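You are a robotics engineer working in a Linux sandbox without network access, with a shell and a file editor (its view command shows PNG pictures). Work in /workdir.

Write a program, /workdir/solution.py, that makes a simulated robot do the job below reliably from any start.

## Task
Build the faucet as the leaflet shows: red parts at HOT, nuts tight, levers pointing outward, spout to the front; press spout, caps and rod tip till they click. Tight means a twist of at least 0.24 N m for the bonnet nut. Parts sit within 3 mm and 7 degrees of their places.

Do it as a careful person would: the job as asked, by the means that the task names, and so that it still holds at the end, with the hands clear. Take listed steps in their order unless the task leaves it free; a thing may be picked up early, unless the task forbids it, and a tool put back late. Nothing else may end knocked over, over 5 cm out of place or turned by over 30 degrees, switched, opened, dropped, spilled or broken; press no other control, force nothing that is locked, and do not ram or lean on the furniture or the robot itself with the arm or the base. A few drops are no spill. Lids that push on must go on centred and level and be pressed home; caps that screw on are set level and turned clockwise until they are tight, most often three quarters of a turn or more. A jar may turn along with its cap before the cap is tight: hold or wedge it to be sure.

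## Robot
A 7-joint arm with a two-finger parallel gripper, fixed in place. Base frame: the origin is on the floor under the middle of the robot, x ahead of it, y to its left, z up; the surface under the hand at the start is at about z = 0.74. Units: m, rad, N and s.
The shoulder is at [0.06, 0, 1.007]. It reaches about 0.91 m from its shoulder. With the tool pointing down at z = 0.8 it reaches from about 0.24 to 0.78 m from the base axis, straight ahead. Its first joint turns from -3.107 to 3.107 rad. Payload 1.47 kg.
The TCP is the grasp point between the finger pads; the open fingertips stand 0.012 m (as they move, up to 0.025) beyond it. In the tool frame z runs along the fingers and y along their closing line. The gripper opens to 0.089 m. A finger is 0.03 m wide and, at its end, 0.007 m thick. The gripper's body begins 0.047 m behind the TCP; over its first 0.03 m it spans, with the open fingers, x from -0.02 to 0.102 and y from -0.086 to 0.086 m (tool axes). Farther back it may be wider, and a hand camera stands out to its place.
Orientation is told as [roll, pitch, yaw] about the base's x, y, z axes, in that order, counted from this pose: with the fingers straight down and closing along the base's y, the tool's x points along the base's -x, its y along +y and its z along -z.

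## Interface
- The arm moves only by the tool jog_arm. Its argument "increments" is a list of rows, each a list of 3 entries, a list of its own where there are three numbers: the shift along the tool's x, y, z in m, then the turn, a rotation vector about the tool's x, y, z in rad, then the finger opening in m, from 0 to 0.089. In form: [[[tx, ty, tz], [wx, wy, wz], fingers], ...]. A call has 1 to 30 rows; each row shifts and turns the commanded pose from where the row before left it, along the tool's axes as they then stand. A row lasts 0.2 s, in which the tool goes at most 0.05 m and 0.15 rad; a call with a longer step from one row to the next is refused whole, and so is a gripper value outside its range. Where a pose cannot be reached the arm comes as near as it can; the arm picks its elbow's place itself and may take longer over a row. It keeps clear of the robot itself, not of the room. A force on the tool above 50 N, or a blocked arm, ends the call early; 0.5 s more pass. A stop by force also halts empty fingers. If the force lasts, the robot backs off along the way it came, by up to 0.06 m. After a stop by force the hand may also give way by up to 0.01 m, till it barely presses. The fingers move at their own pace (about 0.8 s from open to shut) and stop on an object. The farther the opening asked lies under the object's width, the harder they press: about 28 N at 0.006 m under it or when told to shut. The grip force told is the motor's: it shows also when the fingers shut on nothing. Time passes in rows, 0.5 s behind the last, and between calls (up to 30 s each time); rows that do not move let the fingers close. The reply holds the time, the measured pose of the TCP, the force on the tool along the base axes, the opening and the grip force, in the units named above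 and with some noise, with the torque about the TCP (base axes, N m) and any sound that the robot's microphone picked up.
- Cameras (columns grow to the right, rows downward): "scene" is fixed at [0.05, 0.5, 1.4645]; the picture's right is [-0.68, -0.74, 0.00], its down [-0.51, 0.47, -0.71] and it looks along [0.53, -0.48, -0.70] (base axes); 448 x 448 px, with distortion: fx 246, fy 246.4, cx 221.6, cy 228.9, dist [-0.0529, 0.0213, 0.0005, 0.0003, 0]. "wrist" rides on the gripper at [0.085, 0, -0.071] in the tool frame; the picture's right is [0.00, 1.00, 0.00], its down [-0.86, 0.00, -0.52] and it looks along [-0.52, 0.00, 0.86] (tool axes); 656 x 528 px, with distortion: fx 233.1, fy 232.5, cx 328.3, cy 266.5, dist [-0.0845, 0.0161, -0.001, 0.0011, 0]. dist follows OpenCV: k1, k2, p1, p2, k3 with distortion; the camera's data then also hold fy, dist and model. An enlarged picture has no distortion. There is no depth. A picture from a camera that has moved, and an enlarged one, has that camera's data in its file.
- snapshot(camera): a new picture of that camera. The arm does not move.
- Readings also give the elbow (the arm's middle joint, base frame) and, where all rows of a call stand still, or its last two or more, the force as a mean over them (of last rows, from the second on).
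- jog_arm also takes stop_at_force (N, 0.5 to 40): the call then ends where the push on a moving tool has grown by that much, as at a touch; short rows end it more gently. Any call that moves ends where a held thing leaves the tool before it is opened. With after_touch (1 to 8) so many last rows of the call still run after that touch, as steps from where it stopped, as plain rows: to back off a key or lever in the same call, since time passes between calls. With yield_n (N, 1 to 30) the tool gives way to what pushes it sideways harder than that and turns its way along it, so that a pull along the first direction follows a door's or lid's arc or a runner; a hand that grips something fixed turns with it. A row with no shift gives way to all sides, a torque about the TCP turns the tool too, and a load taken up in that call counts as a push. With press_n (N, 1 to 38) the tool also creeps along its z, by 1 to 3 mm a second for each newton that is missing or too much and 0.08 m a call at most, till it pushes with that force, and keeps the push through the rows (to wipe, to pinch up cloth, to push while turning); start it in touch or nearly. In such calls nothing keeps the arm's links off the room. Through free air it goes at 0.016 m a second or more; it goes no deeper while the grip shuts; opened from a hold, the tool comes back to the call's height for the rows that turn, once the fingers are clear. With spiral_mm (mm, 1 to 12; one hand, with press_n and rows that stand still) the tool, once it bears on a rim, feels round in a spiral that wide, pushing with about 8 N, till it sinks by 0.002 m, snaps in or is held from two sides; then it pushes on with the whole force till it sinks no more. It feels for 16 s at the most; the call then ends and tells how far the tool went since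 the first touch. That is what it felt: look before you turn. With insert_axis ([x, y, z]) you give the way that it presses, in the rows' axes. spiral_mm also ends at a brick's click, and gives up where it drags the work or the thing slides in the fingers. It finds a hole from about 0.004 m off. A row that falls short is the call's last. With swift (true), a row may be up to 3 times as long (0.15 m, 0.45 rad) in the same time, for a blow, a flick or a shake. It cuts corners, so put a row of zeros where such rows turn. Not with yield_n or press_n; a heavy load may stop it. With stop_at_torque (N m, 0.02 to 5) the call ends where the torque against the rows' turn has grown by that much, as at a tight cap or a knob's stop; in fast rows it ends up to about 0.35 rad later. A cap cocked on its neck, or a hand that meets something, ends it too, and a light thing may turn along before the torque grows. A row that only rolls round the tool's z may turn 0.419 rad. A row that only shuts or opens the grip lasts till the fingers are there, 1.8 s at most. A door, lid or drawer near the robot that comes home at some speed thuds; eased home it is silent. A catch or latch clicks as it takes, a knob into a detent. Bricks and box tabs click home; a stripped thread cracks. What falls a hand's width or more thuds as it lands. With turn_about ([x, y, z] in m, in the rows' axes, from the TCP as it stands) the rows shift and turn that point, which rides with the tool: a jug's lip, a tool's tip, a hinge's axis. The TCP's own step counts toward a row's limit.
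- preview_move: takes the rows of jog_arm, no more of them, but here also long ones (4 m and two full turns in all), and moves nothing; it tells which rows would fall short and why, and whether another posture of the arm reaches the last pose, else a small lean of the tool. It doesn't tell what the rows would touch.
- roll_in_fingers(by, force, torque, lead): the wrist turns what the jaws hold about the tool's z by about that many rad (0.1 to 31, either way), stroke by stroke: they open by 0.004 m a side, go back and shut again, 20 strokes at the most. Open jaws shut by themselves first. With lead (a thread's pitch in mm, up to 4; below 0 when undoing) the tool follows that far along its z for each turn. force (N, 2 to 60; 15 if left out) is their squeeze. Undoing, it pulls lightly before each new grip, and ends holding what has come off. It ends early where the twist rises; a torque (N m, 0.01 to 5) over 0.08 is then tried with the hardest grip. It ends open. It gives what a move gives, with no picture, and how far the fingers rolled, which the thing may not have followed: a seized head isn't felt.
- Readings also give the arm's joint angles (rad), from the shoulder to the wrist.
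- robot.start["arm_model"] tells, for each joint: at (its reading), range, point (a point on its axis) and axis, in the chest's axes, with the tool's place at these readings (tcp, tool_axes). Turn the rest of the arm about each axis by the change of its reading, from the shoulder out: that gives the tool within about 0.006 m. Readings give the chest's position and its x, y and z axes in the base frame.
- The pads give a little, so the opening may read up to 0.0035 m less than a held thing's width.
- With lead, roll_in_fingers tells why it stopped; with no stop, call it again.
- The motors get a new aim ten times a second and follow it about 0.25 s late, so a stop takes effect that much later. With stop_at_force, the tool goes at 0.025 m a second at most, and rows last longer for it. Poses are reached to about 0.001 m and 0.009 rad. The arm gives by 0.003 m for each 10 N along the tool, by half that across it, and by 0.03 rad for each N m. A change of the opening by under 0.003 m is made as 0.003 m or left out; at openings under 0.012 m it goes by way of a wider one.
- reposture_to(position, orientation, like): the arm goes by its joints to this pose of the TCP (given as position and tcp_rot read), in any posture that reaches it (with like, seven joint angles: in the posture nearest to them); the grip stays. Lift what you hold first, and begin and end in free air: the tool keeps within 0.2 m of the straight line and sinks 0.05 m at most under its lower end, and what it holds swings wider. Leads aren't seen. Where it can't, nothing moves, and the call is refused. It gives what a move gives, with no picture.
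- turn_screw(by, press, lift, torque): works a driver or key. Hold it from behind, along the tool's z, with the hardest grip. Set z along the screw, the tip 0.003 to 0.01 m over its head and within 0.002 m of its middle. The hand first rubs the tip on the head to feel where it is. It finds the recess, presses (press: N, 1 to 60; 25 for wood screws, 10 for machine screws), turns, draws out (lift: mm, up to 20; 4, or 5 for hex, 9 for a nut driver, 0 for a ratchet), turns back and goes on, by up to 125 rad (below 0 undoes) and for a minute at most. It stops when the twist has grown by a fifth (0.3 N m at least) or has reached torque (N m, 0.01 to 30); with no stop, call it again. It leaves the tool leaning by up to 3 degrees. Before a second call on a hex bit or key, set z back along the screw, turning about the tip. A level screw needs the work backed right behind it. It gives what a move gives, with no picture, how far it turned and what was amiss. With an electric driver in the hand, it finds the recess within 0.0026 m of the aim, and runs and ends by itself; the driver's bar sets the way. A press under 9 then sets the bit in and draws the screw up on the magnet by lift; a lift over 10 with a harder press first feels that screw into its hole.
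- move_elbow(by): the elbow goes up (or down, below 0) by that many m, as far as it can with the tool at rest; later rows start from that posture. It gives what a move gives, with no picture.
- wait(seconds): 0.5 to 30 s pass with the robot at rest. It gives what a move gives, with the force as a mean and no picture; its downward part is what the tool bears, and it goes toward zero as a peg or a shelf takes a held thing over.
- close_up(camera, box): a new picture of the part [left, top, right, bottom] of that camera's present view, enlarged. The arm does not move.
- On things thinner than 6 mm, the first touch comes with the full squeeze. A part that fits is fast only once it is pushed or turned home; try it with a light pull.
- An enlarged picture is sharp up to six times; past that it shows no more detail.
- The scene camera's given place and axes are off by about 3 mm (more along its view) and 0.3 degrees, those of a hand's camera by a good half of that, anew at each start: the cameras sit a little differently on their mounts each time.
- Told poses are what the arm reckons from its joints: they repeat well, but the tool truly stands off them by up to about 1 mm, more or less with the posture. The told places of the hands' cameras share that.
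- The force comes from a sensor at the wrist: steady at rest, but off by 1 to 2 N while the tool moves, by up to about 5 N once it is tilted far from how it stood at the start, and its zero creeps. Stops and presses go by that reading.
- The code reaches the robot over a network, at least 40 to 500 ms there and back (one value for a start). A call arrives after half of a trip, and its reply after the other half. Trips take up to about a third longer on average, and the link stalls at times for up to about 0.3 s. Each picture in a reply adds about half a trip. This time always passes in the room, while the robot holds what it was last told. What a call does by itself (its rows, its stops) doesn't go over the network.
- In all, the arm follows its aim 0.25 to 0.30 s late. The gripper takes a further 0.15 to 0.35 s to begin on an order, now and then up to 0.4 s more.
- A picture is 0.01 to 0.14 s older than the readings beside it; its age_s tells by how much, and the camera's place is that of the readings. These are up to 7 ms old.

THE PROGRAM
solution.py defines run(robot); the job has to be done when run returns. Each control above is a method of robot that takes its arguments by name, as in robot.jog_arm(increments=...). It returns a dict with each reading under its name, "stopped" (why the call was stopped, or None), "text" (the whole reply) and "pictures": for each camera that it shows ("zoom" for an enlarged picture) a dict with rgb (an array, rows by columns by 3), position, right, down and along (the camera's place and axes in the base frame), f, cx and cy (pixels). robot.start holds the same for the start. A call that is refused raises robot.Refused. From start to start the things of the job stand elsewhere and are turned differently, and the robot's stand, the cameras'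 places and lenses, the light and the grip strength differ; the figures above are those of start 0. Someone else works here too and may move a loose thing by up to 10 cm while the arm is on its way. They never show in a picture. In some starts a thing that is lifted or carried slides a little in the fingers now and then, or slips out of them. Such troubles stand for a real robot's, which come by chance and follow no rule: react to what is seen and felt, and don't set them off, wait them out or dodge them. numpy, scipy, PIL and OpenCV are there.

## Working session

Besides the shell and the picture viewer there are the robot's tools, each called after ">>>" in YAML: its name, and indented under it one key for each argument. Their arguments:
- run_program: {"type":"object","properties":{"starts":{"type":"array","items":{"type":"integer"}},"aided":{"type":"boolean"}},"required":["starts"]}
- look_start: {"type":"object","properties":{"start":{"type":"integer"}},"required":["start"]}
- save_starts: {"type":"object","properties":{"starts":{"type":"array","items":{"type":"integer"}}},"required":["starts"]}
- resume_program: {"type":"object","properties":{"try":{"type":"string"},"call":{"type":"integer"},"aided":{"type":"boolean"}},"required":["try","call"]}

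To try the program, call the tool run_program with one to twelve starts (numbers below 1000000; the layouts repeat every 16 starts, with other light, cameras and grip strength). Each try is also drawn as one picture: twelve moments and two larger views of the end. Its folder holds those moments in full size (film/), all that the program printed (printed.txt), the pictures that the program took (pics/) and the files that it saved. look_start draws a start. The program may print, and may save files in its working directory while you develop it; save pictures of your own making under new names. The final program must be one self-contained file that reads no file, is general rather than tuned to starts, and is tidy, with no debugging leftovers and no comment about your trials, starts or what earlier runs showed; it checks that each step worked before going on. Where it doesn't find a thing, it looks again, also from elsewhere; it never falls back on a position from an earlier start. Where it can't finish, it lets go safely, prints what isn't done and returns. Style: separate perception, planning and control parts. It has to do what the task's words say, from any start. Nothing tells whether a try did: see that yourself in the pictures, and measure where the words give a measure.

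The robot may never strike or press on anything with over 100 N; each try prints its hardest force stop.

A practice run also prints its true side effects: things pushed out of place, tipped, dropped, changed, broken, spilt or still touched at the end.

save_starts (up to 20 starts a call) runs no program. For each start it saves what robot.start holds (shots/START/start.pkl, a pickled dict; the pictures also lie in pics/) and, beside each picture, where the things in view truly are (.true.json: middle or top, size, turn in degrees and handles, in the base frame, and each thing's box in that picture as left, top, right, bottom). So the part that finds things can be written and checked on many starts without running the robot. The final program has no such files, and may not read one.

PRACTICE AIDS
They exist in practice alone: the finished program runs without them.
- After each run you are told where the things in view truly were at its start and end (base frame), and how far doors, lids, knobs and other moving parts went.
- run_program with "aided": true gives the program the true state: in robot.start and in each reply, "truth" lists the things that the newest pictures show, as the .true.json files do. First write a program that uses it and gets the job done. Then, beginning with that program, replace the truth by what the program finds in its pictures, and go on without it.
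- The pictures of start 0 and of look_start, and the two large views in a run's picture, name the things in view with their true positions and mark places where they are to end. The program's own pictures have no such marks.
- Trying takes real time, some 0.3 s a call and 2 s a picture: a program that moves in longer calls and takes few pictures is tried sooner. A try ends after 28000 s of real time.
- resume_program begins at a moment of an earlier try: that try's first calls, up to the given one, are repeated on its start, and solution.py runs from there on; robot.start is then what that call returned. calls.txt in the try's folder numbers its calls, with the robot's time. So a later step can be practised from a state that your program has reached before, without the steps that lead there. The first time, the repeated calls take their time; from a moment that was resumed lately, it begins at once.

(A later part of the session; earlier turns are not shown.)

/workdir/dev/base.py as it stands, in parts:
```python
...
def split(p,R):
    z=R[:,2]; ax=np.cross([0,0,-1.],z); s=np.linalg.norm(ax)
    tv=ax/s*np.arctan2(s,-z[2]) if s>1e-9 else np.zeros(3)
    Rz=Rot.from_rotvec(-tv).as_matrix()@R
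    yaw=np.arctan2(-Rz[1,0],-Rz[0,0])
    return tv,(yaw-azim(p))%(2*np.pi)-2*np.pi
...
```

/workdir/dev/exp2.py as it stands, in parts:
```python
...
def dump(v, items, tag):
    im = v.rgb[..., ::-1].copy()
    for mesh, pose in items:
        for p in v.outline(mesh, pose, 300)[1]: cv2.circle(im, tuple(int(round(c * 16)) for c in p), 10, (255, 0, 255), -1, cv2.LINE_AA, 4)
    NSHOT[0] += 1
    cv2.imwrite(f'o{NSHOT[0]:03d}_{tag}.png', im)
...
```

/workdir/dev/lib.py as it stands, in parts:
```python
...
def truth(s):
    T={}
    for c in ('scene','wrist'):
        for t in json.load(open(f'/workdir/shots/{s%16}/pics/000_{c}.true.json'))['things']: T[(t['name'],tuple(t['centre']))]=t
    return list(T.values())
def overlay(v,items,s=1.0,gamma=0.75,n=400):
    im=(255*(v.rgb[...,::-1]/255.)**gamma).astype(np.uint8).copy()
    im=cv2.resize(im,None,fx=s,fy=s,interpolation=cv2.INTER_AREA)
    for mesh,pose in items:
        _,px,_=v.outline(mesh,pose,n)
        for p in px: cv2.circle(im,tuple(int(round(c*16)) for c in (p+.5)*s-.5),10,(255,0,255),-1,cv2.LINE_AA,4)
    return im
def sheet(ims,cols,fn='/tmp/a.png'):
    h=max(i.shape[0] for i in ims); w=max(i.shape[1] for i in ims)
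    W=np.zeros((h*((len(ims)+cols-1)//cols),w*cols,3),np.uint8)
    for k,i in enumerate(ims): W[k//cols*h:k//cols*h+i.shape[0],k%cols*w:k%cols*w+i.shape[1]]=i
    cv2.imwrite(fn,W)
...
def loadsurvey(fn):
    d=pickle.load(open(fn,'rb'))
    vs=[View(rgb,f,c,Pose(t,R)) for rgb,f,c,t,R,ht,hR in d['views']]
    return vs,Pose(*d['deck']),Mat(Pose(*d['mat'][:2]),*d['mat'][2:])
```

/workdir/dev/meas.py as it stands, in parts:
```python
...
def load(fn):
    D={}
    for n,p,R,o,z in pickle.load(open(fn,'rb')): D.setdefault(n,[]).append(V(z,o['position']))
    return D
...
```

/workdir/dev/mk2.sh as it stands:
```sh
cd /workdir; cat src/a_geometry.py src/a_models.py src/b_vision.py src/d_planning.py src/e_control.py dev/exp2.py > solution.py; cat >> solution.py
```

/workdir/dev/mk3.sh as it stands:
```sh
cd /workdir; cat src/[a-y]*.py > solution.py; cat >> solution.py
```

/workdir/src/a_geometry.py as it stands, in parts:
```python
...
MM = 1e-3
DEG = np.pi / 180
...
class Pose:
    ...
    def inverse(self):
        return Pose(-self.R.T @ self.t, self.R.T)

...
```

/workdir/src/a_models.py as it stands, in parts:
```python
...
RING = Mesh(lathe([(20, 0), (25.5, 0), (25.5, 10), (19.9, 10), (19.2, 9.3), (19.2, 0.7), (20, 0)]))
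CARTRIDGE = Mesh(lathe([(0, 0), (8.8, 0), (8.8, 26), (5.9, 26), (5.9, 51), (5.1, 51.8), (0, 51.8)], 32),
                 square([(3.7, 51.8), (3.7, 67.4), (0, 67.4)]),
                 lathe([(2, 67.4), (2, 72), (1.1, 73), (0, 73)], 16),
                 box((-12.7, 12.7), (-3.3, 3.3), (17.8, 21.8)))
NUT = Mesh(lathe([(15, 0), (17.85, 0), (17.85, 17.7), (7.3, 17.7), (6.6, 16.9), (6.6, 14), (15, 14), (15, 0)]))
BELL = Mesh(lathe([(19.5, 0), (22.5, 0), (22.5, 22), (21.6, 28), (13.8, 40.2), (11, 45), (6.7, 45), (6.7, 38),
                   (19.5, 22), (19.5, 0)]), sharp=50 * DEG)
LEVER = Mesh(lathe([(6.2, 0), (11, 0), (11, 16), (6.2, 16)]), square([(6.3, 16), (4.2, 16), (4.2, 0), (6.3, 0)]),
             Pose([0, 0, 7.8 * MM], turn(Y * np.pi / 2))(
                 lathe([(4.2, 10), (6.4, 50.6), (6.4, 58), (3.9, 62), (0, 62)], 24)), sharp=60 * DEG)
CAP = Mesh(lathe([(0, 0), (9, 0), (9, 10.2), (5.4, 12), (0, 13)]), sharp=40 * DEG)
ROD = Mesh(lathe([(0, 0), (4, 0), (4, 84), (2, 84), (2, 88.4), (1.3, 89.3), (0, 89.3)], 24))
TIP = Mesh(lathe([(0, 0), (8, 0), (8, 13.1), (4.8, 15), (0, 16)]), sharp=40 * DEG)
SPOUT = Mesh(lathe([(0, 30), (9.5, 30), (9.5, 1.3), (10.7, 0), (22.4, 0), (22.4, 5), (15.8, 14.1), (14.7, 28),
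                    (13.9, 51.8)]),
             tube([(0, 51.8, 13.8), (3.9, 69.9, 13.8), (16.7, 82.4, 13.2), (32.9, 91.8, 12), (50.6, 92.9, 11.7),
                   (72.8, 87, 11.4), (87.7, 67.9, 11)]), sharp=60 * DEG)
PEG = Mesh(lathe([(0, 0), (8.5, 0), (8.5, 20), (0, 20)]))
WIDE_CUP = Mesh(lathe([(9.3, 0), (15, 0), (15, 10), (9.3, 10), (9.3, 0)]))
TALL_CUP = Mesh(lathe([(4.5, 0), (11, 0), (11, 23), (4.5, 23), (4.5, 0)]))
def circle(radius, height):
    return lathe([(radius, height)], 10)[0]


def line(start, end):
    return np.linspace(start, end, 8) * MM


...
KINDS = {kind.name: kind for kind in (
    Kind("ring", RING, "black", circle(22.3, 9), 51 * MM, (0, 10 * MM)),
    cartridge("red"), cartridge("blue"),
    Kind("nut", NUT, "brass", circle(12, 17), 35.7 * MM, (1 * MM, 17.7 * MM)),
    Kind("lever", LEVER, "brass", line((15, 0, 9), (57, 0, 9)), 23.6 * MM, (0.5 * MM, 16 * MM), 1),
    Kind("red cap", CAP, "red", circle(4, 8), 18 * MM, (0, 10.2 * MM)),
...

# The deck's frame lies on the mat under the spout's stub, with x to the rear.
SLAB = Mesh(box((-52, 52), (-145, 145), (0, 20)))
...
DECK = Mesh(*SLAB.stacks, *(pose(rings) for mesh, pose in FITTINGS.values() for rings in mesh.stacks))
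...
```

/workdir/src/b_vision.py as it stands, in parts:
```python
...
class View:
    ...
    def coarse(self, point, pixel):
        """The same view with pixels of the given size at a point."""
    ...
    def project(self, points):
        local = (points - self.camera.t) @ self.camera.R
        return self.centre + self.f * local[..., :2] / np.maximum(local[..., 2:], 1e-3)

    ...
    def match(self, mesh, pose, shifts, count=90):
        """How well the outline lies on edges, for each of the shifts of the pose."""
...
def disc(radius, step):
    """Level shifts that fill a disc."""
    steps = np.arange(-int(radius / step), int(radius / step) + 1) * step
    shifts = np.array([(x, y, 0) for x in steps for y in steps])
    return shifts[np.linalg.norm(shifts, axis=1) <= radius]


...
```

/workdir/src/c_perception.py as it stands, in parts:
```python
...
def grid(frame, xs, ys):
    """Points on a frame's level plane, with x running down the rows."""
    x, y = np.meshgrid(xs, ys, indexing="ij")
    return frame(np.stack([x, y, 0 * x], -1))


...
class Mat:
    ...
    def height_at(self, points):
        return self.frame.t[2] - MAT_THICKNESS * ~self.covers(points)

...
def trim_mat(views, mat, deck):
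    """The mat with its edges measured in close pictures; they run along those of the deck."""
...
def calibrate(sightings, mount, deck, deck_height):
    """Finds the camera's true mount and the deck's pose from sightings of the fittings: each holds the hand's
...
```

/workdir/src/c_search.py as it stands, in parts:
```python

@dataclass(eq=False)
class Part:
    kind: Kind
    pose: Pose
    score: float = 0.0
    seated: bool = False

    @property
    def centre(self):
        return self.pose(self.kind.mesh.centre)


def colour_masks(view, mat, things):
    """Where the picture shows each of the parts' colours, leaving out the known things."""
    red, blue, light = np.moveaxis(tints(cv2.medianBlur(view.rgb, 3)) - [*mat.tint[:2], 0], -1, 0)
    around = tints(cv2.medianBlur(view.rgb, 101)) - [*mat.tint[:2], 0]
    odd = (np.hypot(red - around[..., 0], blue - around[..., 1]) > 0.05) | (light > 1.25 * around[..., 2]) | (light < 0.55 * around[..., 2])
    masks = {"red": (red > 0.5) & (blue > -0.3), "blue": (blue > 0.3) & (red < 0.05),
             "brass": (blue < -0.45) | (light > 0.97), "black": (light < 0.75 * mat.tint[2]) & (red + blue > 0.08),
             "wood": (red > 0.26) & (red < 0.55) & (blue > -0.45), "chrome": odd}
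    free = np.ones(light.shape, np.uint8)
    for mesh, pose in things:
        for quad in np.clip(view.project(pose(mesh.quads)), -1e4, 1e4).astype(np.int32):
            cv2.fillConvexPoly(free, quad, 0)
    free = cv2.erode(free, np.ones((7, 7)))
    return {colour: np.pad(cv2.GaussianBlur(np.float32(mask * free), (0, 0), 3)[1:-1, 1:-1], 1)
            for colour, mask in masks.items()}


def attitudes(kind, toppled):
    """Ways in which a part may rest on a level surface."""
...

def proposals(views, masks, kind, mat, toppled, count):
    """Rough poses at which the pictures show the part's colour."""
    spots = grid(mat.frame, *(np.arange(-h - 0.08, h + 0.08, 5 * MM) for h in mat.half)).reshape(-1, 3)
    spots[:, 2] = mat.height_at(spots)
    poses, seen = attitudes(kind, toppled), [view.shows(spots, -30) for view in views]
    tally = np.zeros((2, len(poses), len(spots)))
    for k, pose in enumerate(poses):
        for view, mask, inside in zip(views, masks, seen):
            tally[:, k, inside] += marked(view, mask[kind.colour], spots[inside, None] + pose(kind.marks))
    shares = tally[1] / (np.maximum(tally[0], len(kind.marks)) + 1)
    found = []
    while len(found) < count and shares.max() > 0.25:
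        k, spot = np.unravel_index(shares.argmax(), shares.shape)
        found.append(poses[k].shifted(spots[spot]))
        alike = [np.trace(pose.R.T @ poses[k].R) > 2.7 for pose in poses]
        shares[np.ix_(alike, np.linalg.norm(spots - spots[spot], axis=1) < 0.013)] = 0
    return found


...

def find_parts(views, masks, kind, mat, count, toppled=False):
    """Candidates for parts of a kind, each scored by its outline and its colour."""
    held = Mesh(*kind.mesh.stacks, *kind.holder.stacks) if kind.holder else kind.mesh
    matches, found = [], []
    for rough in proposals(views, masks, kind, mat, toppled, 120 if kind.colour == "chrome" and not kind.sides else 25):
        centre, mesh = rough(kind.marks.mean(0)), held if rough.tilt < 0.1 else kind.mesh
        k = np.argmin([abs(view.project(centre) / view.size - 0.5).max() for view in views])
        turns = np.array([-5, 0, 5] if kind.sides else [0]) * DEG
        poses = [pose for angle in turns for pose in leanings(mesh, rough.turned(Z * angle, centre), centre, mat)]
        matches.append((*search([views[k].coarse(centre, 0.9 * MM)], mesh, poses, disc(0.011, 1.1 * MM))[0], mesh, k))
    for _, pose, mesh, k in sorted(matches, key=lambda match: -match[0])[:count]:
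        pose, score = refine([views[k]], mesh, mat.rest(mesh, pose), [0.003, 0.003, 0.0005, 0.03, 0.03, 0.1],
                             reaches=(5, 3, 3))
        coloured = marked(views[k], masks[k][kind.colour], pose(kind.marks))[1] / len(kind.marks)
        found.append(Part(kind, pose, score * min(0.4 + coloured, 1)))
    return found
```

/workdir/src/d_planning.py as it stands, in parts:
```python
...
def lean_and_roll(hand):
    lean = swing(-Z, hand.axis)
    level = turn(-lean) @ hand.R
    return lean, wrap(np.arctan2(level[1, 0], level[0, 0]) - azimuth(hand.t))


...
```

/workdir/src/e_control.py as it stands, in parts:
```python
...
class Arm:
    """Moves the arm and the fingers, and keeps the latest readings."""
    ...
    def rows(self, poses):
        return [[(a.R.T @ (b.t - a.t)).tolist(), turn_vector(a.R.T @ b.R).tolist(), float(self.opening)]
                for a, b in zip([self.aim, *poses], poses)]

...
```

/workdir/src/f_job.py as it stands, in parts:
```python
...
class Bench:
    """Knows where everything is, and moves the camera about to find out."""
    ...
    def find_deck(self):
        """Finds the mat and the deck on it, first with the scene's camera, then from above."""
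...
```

View /tmp/a.png

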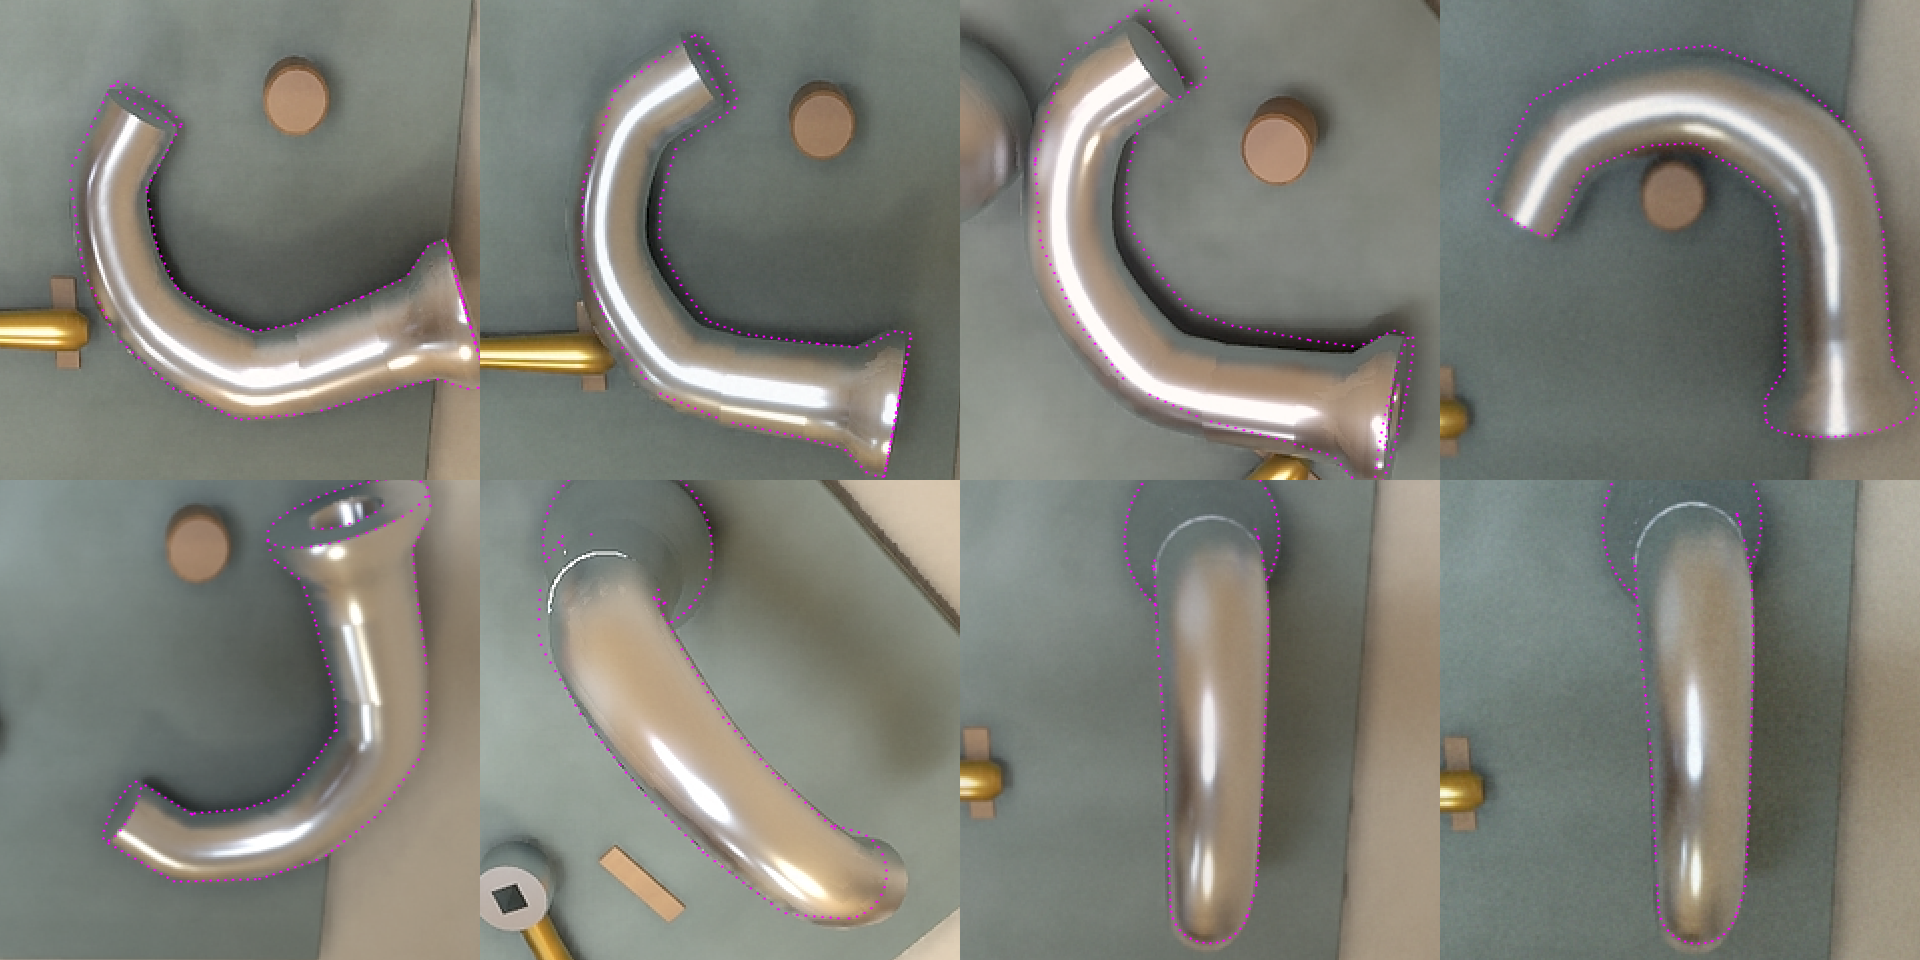

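```bash
cd /workdir && python3 - <<'EOF'
p='/workdir/src/c_search.py'; s=open(p).read()
s=s.replace('''"brass": (blue < -0.45) | (light > 0.97)''','''"brass": blue < np.interp(light, [0.7, 0.95], [-0.45, 0.15])''')
s=s.replace('''        found.append(Part(kind, pose, score * min(0.4 + coloured, 1)))
''','''        found.append(Part(kind, pose, score * min(0.4 + coloured, 1)))
        found[-1].dbg = (score, views[k].coarse(pose.t, 0.9 * MM).match(mesh, pose, np.zeros((1, 3)), 200)[0], coloured)
''')
open(p,'w').write(s)
EOF
cat > /tmp/t4.py <<'EOF'
exec(open('/workdir/dev/lib.py').read())
NAME={'ring':'black base ring','nut':'bonnet nut','lever':'faucet lever','red cap':'red index cap','blue cap':'blue index cap','tip':'brass rod tip','spout':'faucet spout','bell':'chrome bell cover','rod':'drain lift rod'}
N={'ring':3,'nut':2,'lever':2,'bell':2}
R=[]
for s in map(int,sys.argv[2:]):
    fn=glob.glob(f'/workdir/runs/01[67]_start{s}/survey.pkl')[0]
    vs,deck,mat=loadsurvey(fn); mat=trim_mat(vs,mat,deck); T=truth(s)
    things=[(DECK,deck)]
    for name in ['ring','red cartridge','blue cartridge','nut','lever','red cap','blue cap','tip','bell','rod','spout']:
        kind=KINDS[name]
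        if kind.name in('ring','spout','bell','rod','red cap'): masks=[colour_masks(v,mat,things) for v in vs]
        n=N.get(kind.name,1)
        f=sorted(find_parts(vs,masks,kind,mat,4*n+6),key=lambda p:-p.score)
        tt=[t for t in T if t['name']==NAME.get(kind.name,kind.name)]
        keep=[]
        for p in f:
            if all(np.linalg.norm((p.centre-q.centre)[:2])>0.015 for q in keep): keep.append(p)
        good=0
        for p in keep:
            d=min([np.linalg.norm(p.centre-t['centre']) for t in tt],default=0)
            R.append((s,name,d,p.score,*p.dbg,*deck.inverse()(p.centre)[:2]))
            if d<0.013: things.append((kind.mesh,p.pose)); good+=1
        if good<n: print('missed',s,name,len(tt))
pickle.dump(R,open(sys.argv[1],'wb'))
EOF
cat > /tmp/t7.py <<'EOF'
import pickle,numpy as np
R=pickle.load(open('/tmp/r1.pkl','rb'))+pickle.load(open('/tmp/r2.pkl','rb'))
for name in dict.fromkeys(r[1] for r in R):
    g=sorted([r for r in R if r[1]==name and r[2]<0.013],key=lambda r:r[3]); b=sorted([r for r in R if r[1]==name and r[2]>=0.013],key=lambda r:-r[3])
    f=lambda r:f's{r[0]}:{r[4]:.2f},{r[5]:.2f},{r[6]:.2f}'
    print(name,'| good',*[f(r)+f'[{r[2]*1e3:.0f}]' for r in g[:4]],'\n      bad',*[f(r)+f'@{r[7]*1e3:.0f},{r[8]*1e3:.0f}' for r in b[:4]])
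EOF
export OMP_NUM_THREADS=1; python3 /tmp/t4.py /tmp/r1.pkl 0 1 3 5 6 7 8 & python3 /tmp/t4.py /tmp/r2.pkl 9 11 12 13 14 15; wait; python3 /tmp/t7.py
```

```text
missed 9 ring 3
missed 9 bell 2
missed 9 spout 1
missed 11 ring 3
missed 11 bell 2
missed 12 ring 3
missed 12 bell 2
missed 13 ring 3
missed 13 bell 2
missed 14 ring 3
missed 14 spout 1
missed 15 ring 3
missed 15 bell 2
missed 15 spout 1
missed 0 lever 2
missed 1 ring 3
missed 1 bell 2
missed 1 spout 1
missed 3 ring 3
missed 3 bell 2
missed 5 bell 2
missed 6 ring 3
missed 6 bell 2
missed 8 ring 3
missed 8 bell 2
missed 8 spout 1
ring | good s9:0.77,0.39,0.97[1] s9:0.80,0.42,0.91[1] s15:0.81,0.40,0.93[1] s14:0.84,0.46,0.95[0] 
      bad s8:0.32,0.06,0.90@-294,377 s13:0.31,0.08,0.85@-301,214 s13:0.31,0.09,0.95@-306,60 s6:0.30,0.06,0.91@-296,-429
red cartridge | good s15:0.77,0.34,0.15[1] s11:0.75,0.32,0.26[1] s5:0.79,0.38,0.35[1] s3:0.75,0.34,0.49[1] 
      bad s6:0.34,0.17,0.88@-178,-23 s8:0.31,0.19,1.00@79,-139 s1:0.30,0.20,1.00@86,-210 s5:0.29,0.18,0.96@88,-166
blue cartridge | good s12:0.78,0.37,0.18[1] s9:0.70,0.33,0.76[1] s11:0.74,0.33,0.74[2] s3:0.74,0.35,0.72[1] 
      bad s11:0.39,0.27,1.00@92,270 s8:0.31,0.17,0.78@-11,371 s7:0.31,0.16,0.77@-133,397 s6:0.30,0.18,0.88@-175,366
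nut | good s9:0.83,0.67,1.00[0] s1:0.84,0.64,1.00[3] s7:0.84,0.69,1.00[0] s0:0.84,0.68,1.00[1] 
      bad s5:0.31,0.12,0.46@182,93 s0:0.25,0.13,0.61@168,-128 s0:0.31,0.19,0.41@163,268 s15:0.31,0.16,0.35@-146,-261
lever | good s1:0.43,0.21,0.86[5] s14:0.61,0.38,0.68[2] s1:0.61,0.42,0.98[2] s9:0.63,0.35,0.87[3] 
      bad s0:0.54,0.31,0.99@182,262 s15:0.45,0.18,0.80@-304,-416 s14:0.44,0.20,0.86@-302,-451 s13:0.44,0.19,0.72@-304,-451
red cap | good s9:0.90,0.65,1.00[1] s15:0.91,0.63,1.00[1] s3:0.91,0.64,1.00[1] s11:0.91,0.65,1.00[1] 
      bad s8:0.44,0.25,0.30@177,-167 s1:0.50,0.18,0.12@181,-146 s9:0.51,0.16,0.10@187,-142 s0:0.39,0.30,0.19@168,-59
blue cap | good s9:0.81,0.58,1.00[1] s0:0.82,0.55,1.00[1] s14:0.83,0.52,1.00[1] s7:0.85,0.47,1.00[1] 
      bad s8:0.50,0.24,0.14@183,-237 s1:0.46,0.29,0.15@174,-217
tip | good s15:0.81,0.60,0.98[0] s3:0.82,0.61,0.98[0] s11:0.84,0.59,0.98[1] s13:0.86,0.62,0.99[0] 
      bad s15:0.63,0.37,0.42@-51,314 s11:0.54,0.21,0.56@-274,-456 s0:0.51,0.31,0.95@-145,252 s3:0.61,0.33,0.39@-50,315
bell | good s12:0.29,0.15,0.92[11] s0:0.66,0.32,0.28[1] s14:0.58,0.28,0.94[1] s11:0.61,0.34,0.95[2] 
      bad s12:0.48,0.27,0.72@-201,258 s6:0.47,0.26,0.97@-193,314 s3:0.46,0.29,0.91@-215,325 s11:0.45,0.30,0.81@-206,24
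rod | good s9:0.63,0.34,0.84[0] s12:0.69,0.36,0.88[1] s11:0.69,0.37,0.89[1] s3:0.70,0.40,0.89[1] 
      bad s0:0.44,0.22,0.83@173,-53 s6:0.44,0.24,0.85@-276,477 s15:0.43,0.22,0.92@-278,479 s7:0.42,0.20,0.93@-45,-327
spout | good s0:0.40,0.20,0.91[8] s12:0.43,0.22,0.86[7] s5:0.43,0.21,0.93[11] s7:0.48,0.32,0.90[5] 
      bad s0:0.50,0.20,0.88@168,-18 s7:0.47,0.20,0.77@156,-92 s14:0.46,0.28,0.83@-137,-361 s7:0.44,0.19,0.76@148,-42
```

```bash
cd /workdir && python3 -c "
import pickle
d=pickle.load(open('shots/2/start.pkl','rb'))
print(d['joint angles'])
m=d['arm_model']; print(m if not isinstance(m,dict) else {k:v for k,v in m.items()})
" | cut -c1-1500; sh dev/mk3.sh <<'EOF'
def run(robot):
    arm = Arm(robot)
    print(robot.start['joint angles'], robot.start['position'])
    b = Bench(robot); b.find_deck()
    old = arm.__class__.follow
    def follow(self, poses, **g):
        if len(poses) > 3:
            p = robot.preview_move(increments=self.rows(poses[:30])); 
            t = p['text'] if isinstance(p, dict) else p
            print('  preview', {k: v for k, v in p.items() if k not in ('pictures',)})
        r = old(self, poses, **g)
        print(len(poses), np.round(self.reply['joint angles'], 2), 'roll', round(lean_and_roll(self.pose)[1], 2), 'miss', np.round((self.pose.t - poses[-1].t) / MM, 1), self.reply['elbow'])
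        return r
    Arm.follow = follow
    try: b.calibrate()
    except Trouble as e: print(e, b.arm.reply['text'])
EOF
```

```text
[1.478, -0.698, -0.911, 1.99, -0.531, 1.616, -2.471]
{'at': [1.47829, -0.69778, -0.91071, 1.9902, -0.53145, 1.616, -2.47139], 'range': [[-3.05433, 3.05433], [-2.02458, 2.05949], [-3.05433, 3.05433], [-0.05236, 3.15905], [-3.05433, 3.05433], [-1.65806, 3.10669], [-3.05433, 3.05433]], 'point': [[0.06, 0.0, 0.0], [0.06, 0.0, 0.0], [0.0426, -0.1874, 0.2245], [0.0862, -0.1667, 0.2452], [0.3761, 0.0132, 0.3282], [0.3761, 0.0132, 0.3282], [0.4357, 0.0608, 0.2314]], 'axis': [[0.0, 0.0, 1.0], [-0.9957, 0.0924, 0.0], [-0.0593, -0.6397, 0.7663], [-0.5546, 0.6594, 0.5075], [0.7822, 0.6212, 0.0477], [-0.6219, 0.7831, 0.0016], [0.001, 0.0028, -1.0]], 'slides': [False, False, False, False, False, False, False], 'tcp': [0.4359, 0.0612, 0.0816], 'tool_axes': [[-1.0, -0.001, -0.001], [-0.001, 1.0, 0.0028], [0.001, 0.0028, -1.0]]}
```

>>> run_program:
  starts: [2]

```text
start 2: the program ran to its end; ended at 57 s after 39 calls; force stops 0; side effects: none; picture: runs/018_start2/film.png
truly, at the start (base frame, m): red cartridge middle [0.661, 0.322, 0.785], turned -45.0 degrees; chrome bell cover middle [0.65, 0.21, 0.771], turned 95.0 degrees; faucet lever middle [0.548, 0.152, 0.757], turned -45.0 degrees; blue cartridge middle [0.378, 0.605, 0.785], turned -45.0 degrees; chrome bell cover middle [0.143, 0.662, 0.768], turned 150.0 degrees; faucet lever middle [0.208, 0.492, 0.757], turned 135.0 degrees; black base ring middle [0.3, 0.541, 0.754], turned -45.0 degrees; black base ring middle [0.307, 0.393, 0.754], turned -45.0 degrees; black base ring middle [0.469, 0.193, 0.754], turned -74.0 degrees; bonnet nut middle [0.714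, 0.269, 0.758], turned -45.0 degrees; red index cap middle [0.619, 0.294, 0.755], turned -35.0 degrees; bonnet nut middle [0.313, 0.653, 0.758], turned -24.0 degrees; blue index cap middle [0.355, 0.697, 0.755], turned -169.0 degrees; faucet spout middle [0.638, 0.101, 0.803], turned -45.0 degrees; brass rod tip middle [0.412, 0.325, 0.757], turned 122.0 degrees
truly, at the end (base frame, m): red cartridge middle [0.661, 0.322, 0.785], turned -45.0 degrees; chrome bell cover middle [0.65, 0.21, 0.771], turned 95.0 degrees; faucet lever middle [0.548, 0.152, 0.757], turned -45.0 degrees; blue cartridge middle [0.378, 0.605, 0.785], turned -45.0 degrees; chrome bell cover middle [0.143, 0.662, 0.768], turned 150.0 degrees; faucet lever middle [0.208, 0.492, 0.757], turned 135.0 degrees; black base ring middle [0.3, 0.541, 0.754], turned -45.0 degrees; black base ring middle [0.307, 0.393, 0.754], turned -45.0 degrees; black base ring middle [0.469, 0.193, 0.754], turned -74.0 degrees; bonnet nut middle [0.714, 0.269, 0.758], turned -45.0 degrees; red index cap middle [0.619, 0.294, 0.755], turned -35.0 degrees; bonnet nut middle [0.313, 0.653, 0.758], turned -24.0 degrees; blue index cap middle [0.355, 0.697, 0.755], turned -169.0 degrees; faucet spout middle [0.638, 0.101, 0.803], turned -45.0 degrees; brass rod tip middle [0.412, 0.325, 0.757], turned 122.0 degrees; faucet deck middle [0.484, 0.428, 0.777], turned -45.0 degrees
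xt': 'every row is in reach', 'every row is in reach': ''}
11 [ 1.21  0.69 -0.42  1.62  0.34  0.91 -0.12] roll -0.09 miss [ 0.4 -1.  -0.5] [0.158, 0.2011, 1.2031]
1 [ 1.22  0.69 -0.42  1.62  0.34  0.91 -0.12] roll -0.09 miss [-0.2  0.1 -0.1] [0.158, 0.2019, 1.203]
  preview {'stopped': None, 'text': 'every row is in reach', 'every row is in reach': ''}
25 [ 1.21  0.7  -0.41  1.62  0.34  0.89 -0.12] roll -0.09 miss [-0.  -0.  13.1] [0.1589, 0.203, 1.2001]
touch 0.7501413601349979 [-0.3 -0.4  0.6]
2 [ 1.23  0.62 -0.43  1.61  0.3   0.97 -0.09] roll -0.09 miss [-0.1 -0.  -0.3] [0.1521, 0.1889, 1.2181]
  preview {'stopped': None, 'text': 'every row is in reach', 'every row is in reach': ''}
5 [ 1.37  0.4  -0.39  2.1   0.41  0.28 -0.  ] roll -0.3 miss [-1.1  0.   0.1] [0.112, 0.1509, 1.258]
left 0.77;   preview {'stopped': None, 'text': 'every row is in reach', 'every row is in reach': ''}
5 [ 1.28  0.39 -0.31  2.1   0.35  0.28 -0.27] roll 0.0 miss [ 0.4 -0.5 -0.2] [0.1201, 0.1461, 1.2591]
left 0.81;   preview {'stopped': None, 'text': 'every row is in reach', 'every row is in reach': ''}
5 [ 1.23  0.38 -0.25  2.11  0.27  0.27 -0.5 ] roll 0.3 miss [-0.4  0.3 -0. ] [0.1251, 0.143, 1.26]
left 0.74;   preview {'stopped': None, 'text': 'every row is in reach', 'every row is in reach': ''}
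15 [ 1.02 -0.22 -0.42  2.51 -2.19 -0.09 -0.1 ] roll 2.1 miss [-0.1  0.2  0.8] [0.069, -0.0259, 1.303]
stub 0.81;   preview {'stopped': None, 'text': 'every row is in reach', 'every row is in reach': ''}
6 [ 0.76  0.33 -0.07  2.31 -0.69 -0.12 -1.18] roll 1.79 miss [ 0.8 -0.6 -0. ] [0.1669, 0.0961, 1.2681]
stub 0.83;   preview {'stopped': None, 'text': 'every row is in reach', 'every row is in reach': ''}
31 [ 0.42 -0.21  0.34  2.62  0.61  0.14  1.5 ] roll -1.99 miss [-0.4  0.5 -0.2] [0.0409, 0.011, 1.3039]
stub 0.8;   preview {'stopped': None, 'text': 'every row is in reach', 'every row is in reach': ''}
14 [ 0.33  0.38  0.28  2.11 -0.3   0.28  0.52] roll -0.3 miss [ 0.1 -0.6 -0.3] [0.2031, 0.064, 1.26]
right 0.74;   preview {'stopped': None, 'text': 'every row is in reach', 'every row is in reach': ''}
5 [ 0.28  0.39  0.34  2.11 -0.37  0.28  0.27] roll 0.0 miss [-0.2 -0.2 -0.1] [0.2059, 0.06, 1.259]
right 0.8;   preview {'stopped': None, 'text': 'every row is in reach', 'every row is in reach': ''}
5 [ 0.22  0.4   0.39  2.1  -0.43  0.29  0.02] roll 0.3 miss [-0.7  0.2 -0.2] [0.2102, 0.055, 1.2581]
right 0.79; 
cal [ 0.56  0.18 -1.02] [2.  1.3 1.1] [0.4846 0.4284 0.7503] 45.07 0.16
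```

```bash
cd /workdir && python3 - <<'EOF'
p='src/a_models.py'; s=open(p).read()
a=s.index("@dataclass(eq=False)\nclass Kind"); b=s.index("# The deck's frame lies")
s=s[:a]+'''@dataclass(eq=False)
class Kind:
    """A kind of part: how many there are, how it looks, and where the fingers may hold it. Sizes are in mm."""
    name: str
    count: int
    mesh: Mesh
    colour: str
    marks: np.ndarray  # points that show this colour
    width: float = 0  # between the fingers
    band: tuple = (0, 0)  # the heights between which the fingers hold it
    sides: int = 0  # from how many sides it looks alike; 0 for a round part
    holder: Mesh = None  # what it stands in at first


KINDS = {kind.name: kind for kind in (
    Kind("ring", 3, RING, "black", circle(22.3, 9), 51, (2, 10)),
    Kind("red cartridge", 1, CARTRIDGE, "red", line((0, 0, 16), (0, 0, 44)), 7.4, (53.5, 67), 2, WIDE_CUP),
    Kind("blue cartridge", 1, CARTRIDGE, "blue", line((0, 0, 16), (0, 0, 44)), 7.4, (53.5, 67), 2, WIDE_CUP),
    Kind("nut", 2, NUT, "brass", circle(12, 17), 35.7, (3, 17.7)),
    Kind("lever", 2, LEVER, "brass", line((15, 0, 9), (57, 0, 9)), 23.6, (2.5, 16), 1),
    Kind("red cap", 1, CAP, "red", circle(4, 8), 18, (2, 10.2)),
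    Kind("blue cap", 1, CAP, "blue", circle(4, 8), 18, (2, 10.2)),
    Kind("tip", 1, TIP, "brass", circle(4, 10), 16, (2, 13.1)),
    Kind("bell", 2, BELL, "chrome", circle(9, 45), 45, (6, 22)),
    Kind("rod", 1, ROD, "chrome", line((0, 0, 5), (0, 0, 88)), 8, (62, 84), holder=TALL_CUP),
    Kind("spout", 1, SPOUT, "chrome", np.vstack([line((0, 0, 5), (0, 0, 60)), SPOUT.stacks[1].mean(1)]), 28.8,
         (35, 52), 1),
    Kind("peg", 1, PEG, "wood", circle(4, 18)))}

'''+s[b:]
open(p,'w').write(s)

p='src/c_search.py'; s=open(p).read()
s=s.replace('''"black": (light < 0.75 * mat.tint[2]) & (red + blue > 0.08),''','''"black": odd & (light < 0.75 * mat.tint[2]) & (blue > -0.03),''')
s=s.replace('''"wood": (red > 0.26)''','''"wood": odd & (red > 0.26)''')
s=s.replace('''    for mesh, pose in things:
        for quad''','''    for mesh, pose in [*things, *view.blockers]:
        for quad''')
s=s.replace('''def proposals(views, masks, kind, mat, toppled, count):''','''def proposals(views, masks, kind, mat, spots, toppled, count):''')
s=s.replace('''    spots = grid(mat.frame, *(np.arange(-h - 0.08, h + 0.08, 5 * MM) for h in mat.half)).reshape(-1, 3)
    spots[:, 2] = mat.height_at(spots)
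''','''    spots = np.c_[spots[:, :2], mat.height_at(spots)]
''')
s=s.replace('''def find_parts(views, masks, kind, mat, count, toppled=False):
    """Candidates for parts of a kind, each scored by its outline and its colour."""
''','''def find_parts(views, kind, mat, spots, things, toppled=False):
    """Candidates for parts of a kind at the spots, scored by outline and colour; the best first."""
    masks = [colour_masks(view, mat, things) for view in views]
''')
s=s.replace('''proposals(views, masks, kind, mat, toppled, 120 if kind.colour == "chrome" and not kind.sides else 25)''','''proposals(views, masks, kind, mat, spots, toppled, 300 if kind.colour == "chrome" and not kind.sides else 40)''')
s=s.replace('''key=lambda match: -match[0])[:count]:''','''key=lambda match: -match[0])[:4 * kind.count + 6]:''')
s=s.replace('''        found.append(Part(kind, pose, score * min(0.4 + coloured, 1)))
''','''        clear = views[k].coarse(pose.t, 0.9 * MM).match(mesh, pose, np.zeros((1, 3)), 200)[0]
        found.append(Part(kind, pose, (score / 2 + clear) * min(0.7 + coloured, 1)))
''').replace('''        found[-1].dbg = (score, views[k].coarse(pose.t, 0.9 * MM).match(mesh, pose, np.zeros((1, 3)), 200)[0], coloured)
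    return found
''','''        found[-1].dbg = (score, clear, coloured)
    return sorted(found, key=lambda part: -part.score)
''')
open(p,'w').write(s)
EOF
cat > /tmp/t4.py <<'EOF'
exec(open('/workdir/dev/lib.py').read())
NAME={'ring':'black base ring','nut':'bonnet nut','lever':'faucet lever','red cap':'red index cap','blue cap':'blue index cap','tip':'brass rod tip','spout':'faucet spout','bell':'chrome bell cover','rod':'drain lift rod'}
R=[]
for s in map(int,sys.argv[2:]):
    fn=glob.glob(f'/workdir/runs/01[67]_start{s}/survey.pkl')[0]
    vs,deck,mat=loadsurvey(fn); mat=trim_mat(vs,mat,deck); T=truth(s)
    things=[(DECK,deck)]
    spots=grid(mat.frame,np.arange(-mat.half[0]-0.06,mat.half[0]+0.035,5*MM),np.arange(-mat.half[1]-0.08,mat.half[1]+0.08,5*MM)).reshape(-1,3)
    t0=time.time()
    for name,kind in KINDS.items():
        if name=='peg': continue
        n=kind.count
        f=find_parts(vs,kind,mat,spots,things)
        tt=[t for t in T if t['name']==NAME.get(kind.name,kind.name)]
        keep=[]
        for p in f:
            if all(np.linalg.norm((p.centre-q.centre)[:2])>0.015 for q in keep): keep.append(p)
        good=0
        for p in keep:
            d=min([np.linalg.norm(p.centre-t['centre']) for t in tt],default=0)
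            R.append((s,name,d,p.score,*p.dbg,*deck.inverse()(p.centre)[:2]))
            if d<0.013: things.append((kind.mesh,p.pose)); good+=1
        if good<n: print('missed',s,name,len(tt))
    print(s,round(time.time()-t0),end='; ')
pickle.dump(R,open(sys.argv[1],'wb'))
EOF
sed -i 's/{r\[4\]:.2f},{r\[5\]:.2f},{r\[6\]:.2f}/{r[3]:.2f}({r[5]:.2f},{r[6]:.2f})/' /tmp/t7.py
export OMP_NUM_THREADS=1; python3 /tmp/t4.py /tmp/r1.pkl 0 1 3 5 6 7 8 & python3 /tmp/t4.py /tmp/r2.pkl 9 11 12 13 14 15; wait; python3 /tmp/t7.py
```

```text
missed 9 spout 1
9 20; 11 22; 12 16; 13 21; 14 20; missed 15 spout 1
15 21; missed 0 lever 2
0 20; 1 22; 3 16; 5 21; 6 20; 7 21; 8 15; ring | good s9:0.77(0.39,0.98)[1] s15:0.80(0.40,0.95)[1] s11:0.81(0.41,0.91)[0] s1:0.82(0.40,0.96)[2] 
      bad s12:0.64(0.41,0.28)@44,-285 s1:0.60(0.37,0.48)@46,276 s9:0.59(0.36,0.38)@48,274 s14:0.57(0.36,0.29)@48,-276
red cartridge | good s15:0.62(0.34,0.15)[1] s9:0.65(0.31,0.85)[1] s11:0.67(0.32,0.26)[1] s12:0.69(0.32,0.85)[1] 
      bad s5:0.36(0.22,1.00)@90,-172 s6:0.35(0.17,0.37)@-186,-25 s8:0.35(0.19,1.00)@79,-139 s1:0.34(0.20,1.00)@86,-210
blue cartridge | good s12:0.67(0.37,0.18)[1] s9:0.68(0.33,0.76)[1] s11:0.70(0.33,0.74)[2] s3:0.72(0.35,0.72)[1] 
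      bad s11:0.47(0.27,1.00)@92,270 s6:0.33(0.18,0.88)@-175,366 s8:0.33(0.17,0.78)@-11,371 s12:0.32(0.18,1.00)@-90,377
nut | good s1:1.06(0.64,1.00)[3] s9:1.09(0.67,1.00)[0] s0:1.10(0.68,1.00)[1] s7:1.11(0.69,1.00)[0] 
      bad s15:0.31(0.16,0.35)@-146,-261 s3:0.31(0.15,0.32)@-144,264 s9:0.31(0.15,0.32)@-146,-264 s12:0.31(0.16,0.32)@-145,263
lever | good s1:0.54(0.35,0.16)[6] s9:0.67(0.35,0.87)[3] s1:0.73(0.42,0.98)[2] s7:0.73(0.41,0.93)[3] 
      bad s7:0.44(0.22,0.36)@-135,-280 s6:0.43(0.20,0.52)@-160,-306 s6:0.42(0.23,0.67)@-162,-334 s7:0.42(0.21,0.85)@-151,-271
red cap | good s8:1.08(0.62,1.00)[1] s15:1.09(0.63,1.00)[1] s9:1.09(0.65,1.00)[1] s3:1.09(0.64,1.00)[1] 
      bad
blue cap | good s7:0.90(0.47,1.00)[1] s14:0.94(0.52,1.00)[1] s0:0.97(0.55,1.00)[1] s9:0.98(0.58,1.00)[1] 
      bad
tip | good s15:1.00(0.60,0.98)[0] s11:1.01(0.59,0.98)[1] s3:1.02(0.61,0.98)[0] s1:1.04(0.61,0.99)[2] 
      bad s15:0.68(0.37,0.42)@-51,314 s8:0.68(0.37,0.27)@-51,314 s5:0.68(0.38,0.24)@-51,314 s14:0.66(0.53,0.00)@-16,-337
bell | good s12:0.44(0.29,0.12)[7] s15:0.47(0.24,0.81)[10] s9:0.50(0.28,0.77)[6] s11:0.56(0.26,0.74)[1] 
      bad s12:0.50(0.28,0.86)@-212,258 s7:0.49(0.26,0.41)@-210,78 s3:0.49(0.27,0.84)@-212,323 s15:0.48(0.28,0.38)@119,76
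rod | good s9:0.66(0.34,0.84)[0] s12:0.71(0.36,0.88)[1] s3:0.75(0.40,0.89)[1] s6:0.75(0.39,0.87)[2] 
      bad s0:0.50(0.27,0.36)@-126,205 s0:0.50(0.29,0.42)@-120,-248 s13:0.47(0.24,0.90)@-279,468 s8:0.47(0.23,0.37)@-279,465
spout | good s0:0.40(0.20,0.91)[8] s5:0.42(0.21,0.93)[11] s12:0.43(0.22,0.86)[7] s11:0.51(0.26,1.00)[7] 
      bad s14:0.51(0.28,0.83)@-137,-361 s1:0.51(0.30,0.65)@-127,-363 s8:0.48(0.30,0.96)@-129,-364 s1:0.45(0.26,0.97)@-277,73
```

```bash
cd /workdir && cat > /tmp/t8.py <<'EOF'
exec(open('/workdir/dev/lib.py').read())
NAME={'ring':'black base ring','nut':'bonnet nut','lever':'faucet lever','red cap':'red index cap','blue cap':'blue index cap','tip':'brass rod tip','spout':'faucet spout','bell':'chrome bell cover','rod':'drain lift rod'}
ims=[]
for a in sys.argv[1:]:
    s,name=a.split(':'); s=int(s)
    fn=glob.glob(f'/workdir/runs/01[67]_start{s}/survey.pkl')[0]
    vs,deck,mat=loadsurvey(fn); mat=trim_mat(vs,mat,deck); kind=KINDS[name]
    for t in [t for t in truth(s) if t['name']==NAME.get(name,name)]:
        c=np.array(t['centre']); f=find_parts(vs,kind,mat,c+disc(.05,5*MM),[(DECK,deck)])
        v=min(vs,key=lambda v:abs(v.project(c)/v.size-.5).max())
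        p=f[0] if f else None
        print(a,t['tilt'],p and (round(p.score,2),((p.centre-c)*1e3).round(),round(p.pose.tilt/DEG)),(deck.inverse()(c)*1e3).round())
        im=overlay(v,[(kind.mesh,p.pose)] if p else [],1.5,n=200); u=(v.project(c)*1.5).astype(int); im=cv2.copyMakeBorder(im,200,200,200,200,0)
        ims.append(im[u[1]+20:u[1]+380,u[0]+20:u[0]+380])
sheet(ims,5)
EOF
python3 /tmp/t8.py 0:lever 12:bell 15:bell 9:bell 14:spout 1:spout 8:spout 9:spout 15:spout 1:lever
```

```text
0:lever 2 (np.float32(0.86), array([-0.,  0.,  0.]), 2) [-143. -234.    8.]
0:lever 2 (np.float32(0.85), array([1., 0., 0.]), 1) [-137.  224.    8.]
12:bell 0 (np.float64(0.51), array([0., 0., 1.]), 1) [  69. -426.   13.]
12:bell 15 (np.float32(0.77), array([1., 0., 1.]), 15) [-210.  406.   19.]
15:bell 0 (np.float32(0.47), array([-5.,  6.,  5.]), 13) [  10. -424.   13.]
15:bell 14 (np.float32(0.69), array([0., 0., 1.]), 14) [-244.  340.   18.]
9:bell 24 (np.float32(0.54), array([-2.,  4.,  4.]), 34) [  36. -400.   21.]
9:bell 0 (np.float32(0.65), array([-0.,  1.,  1.]), 1) [-92. 388.  22.]
14:spout 2 (np.float32(0.66), array([ 3.,  1., -1.]), 1) [-122. -340.   54.]
1:spout 2 (np.float32(0.7), array([ 1.,  3., -1.]), 1) [-122. -340.   53.]
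8:spout 2 (np.float32(0.69), array([ 5.,  4., -2.]), 0) [-122. -340.   54.]
9:spout 96 (np.float32(0.5), array([ 2., -6., 10.]), 95) [ -96. -347.   16.]
15:spout 2 (np.float32(0.5), array([12., 12., -1.]), 1) [-122. -339.   54.]
1:lever 0 (np.float32(0.82), array([-1.,  1.,  1.]), 2) [-150. -240.    7.]
1:lever 0 (np.float32(0.73), array([-2.,  0.,  1.]), 2) [-149.  240.    7.]
```

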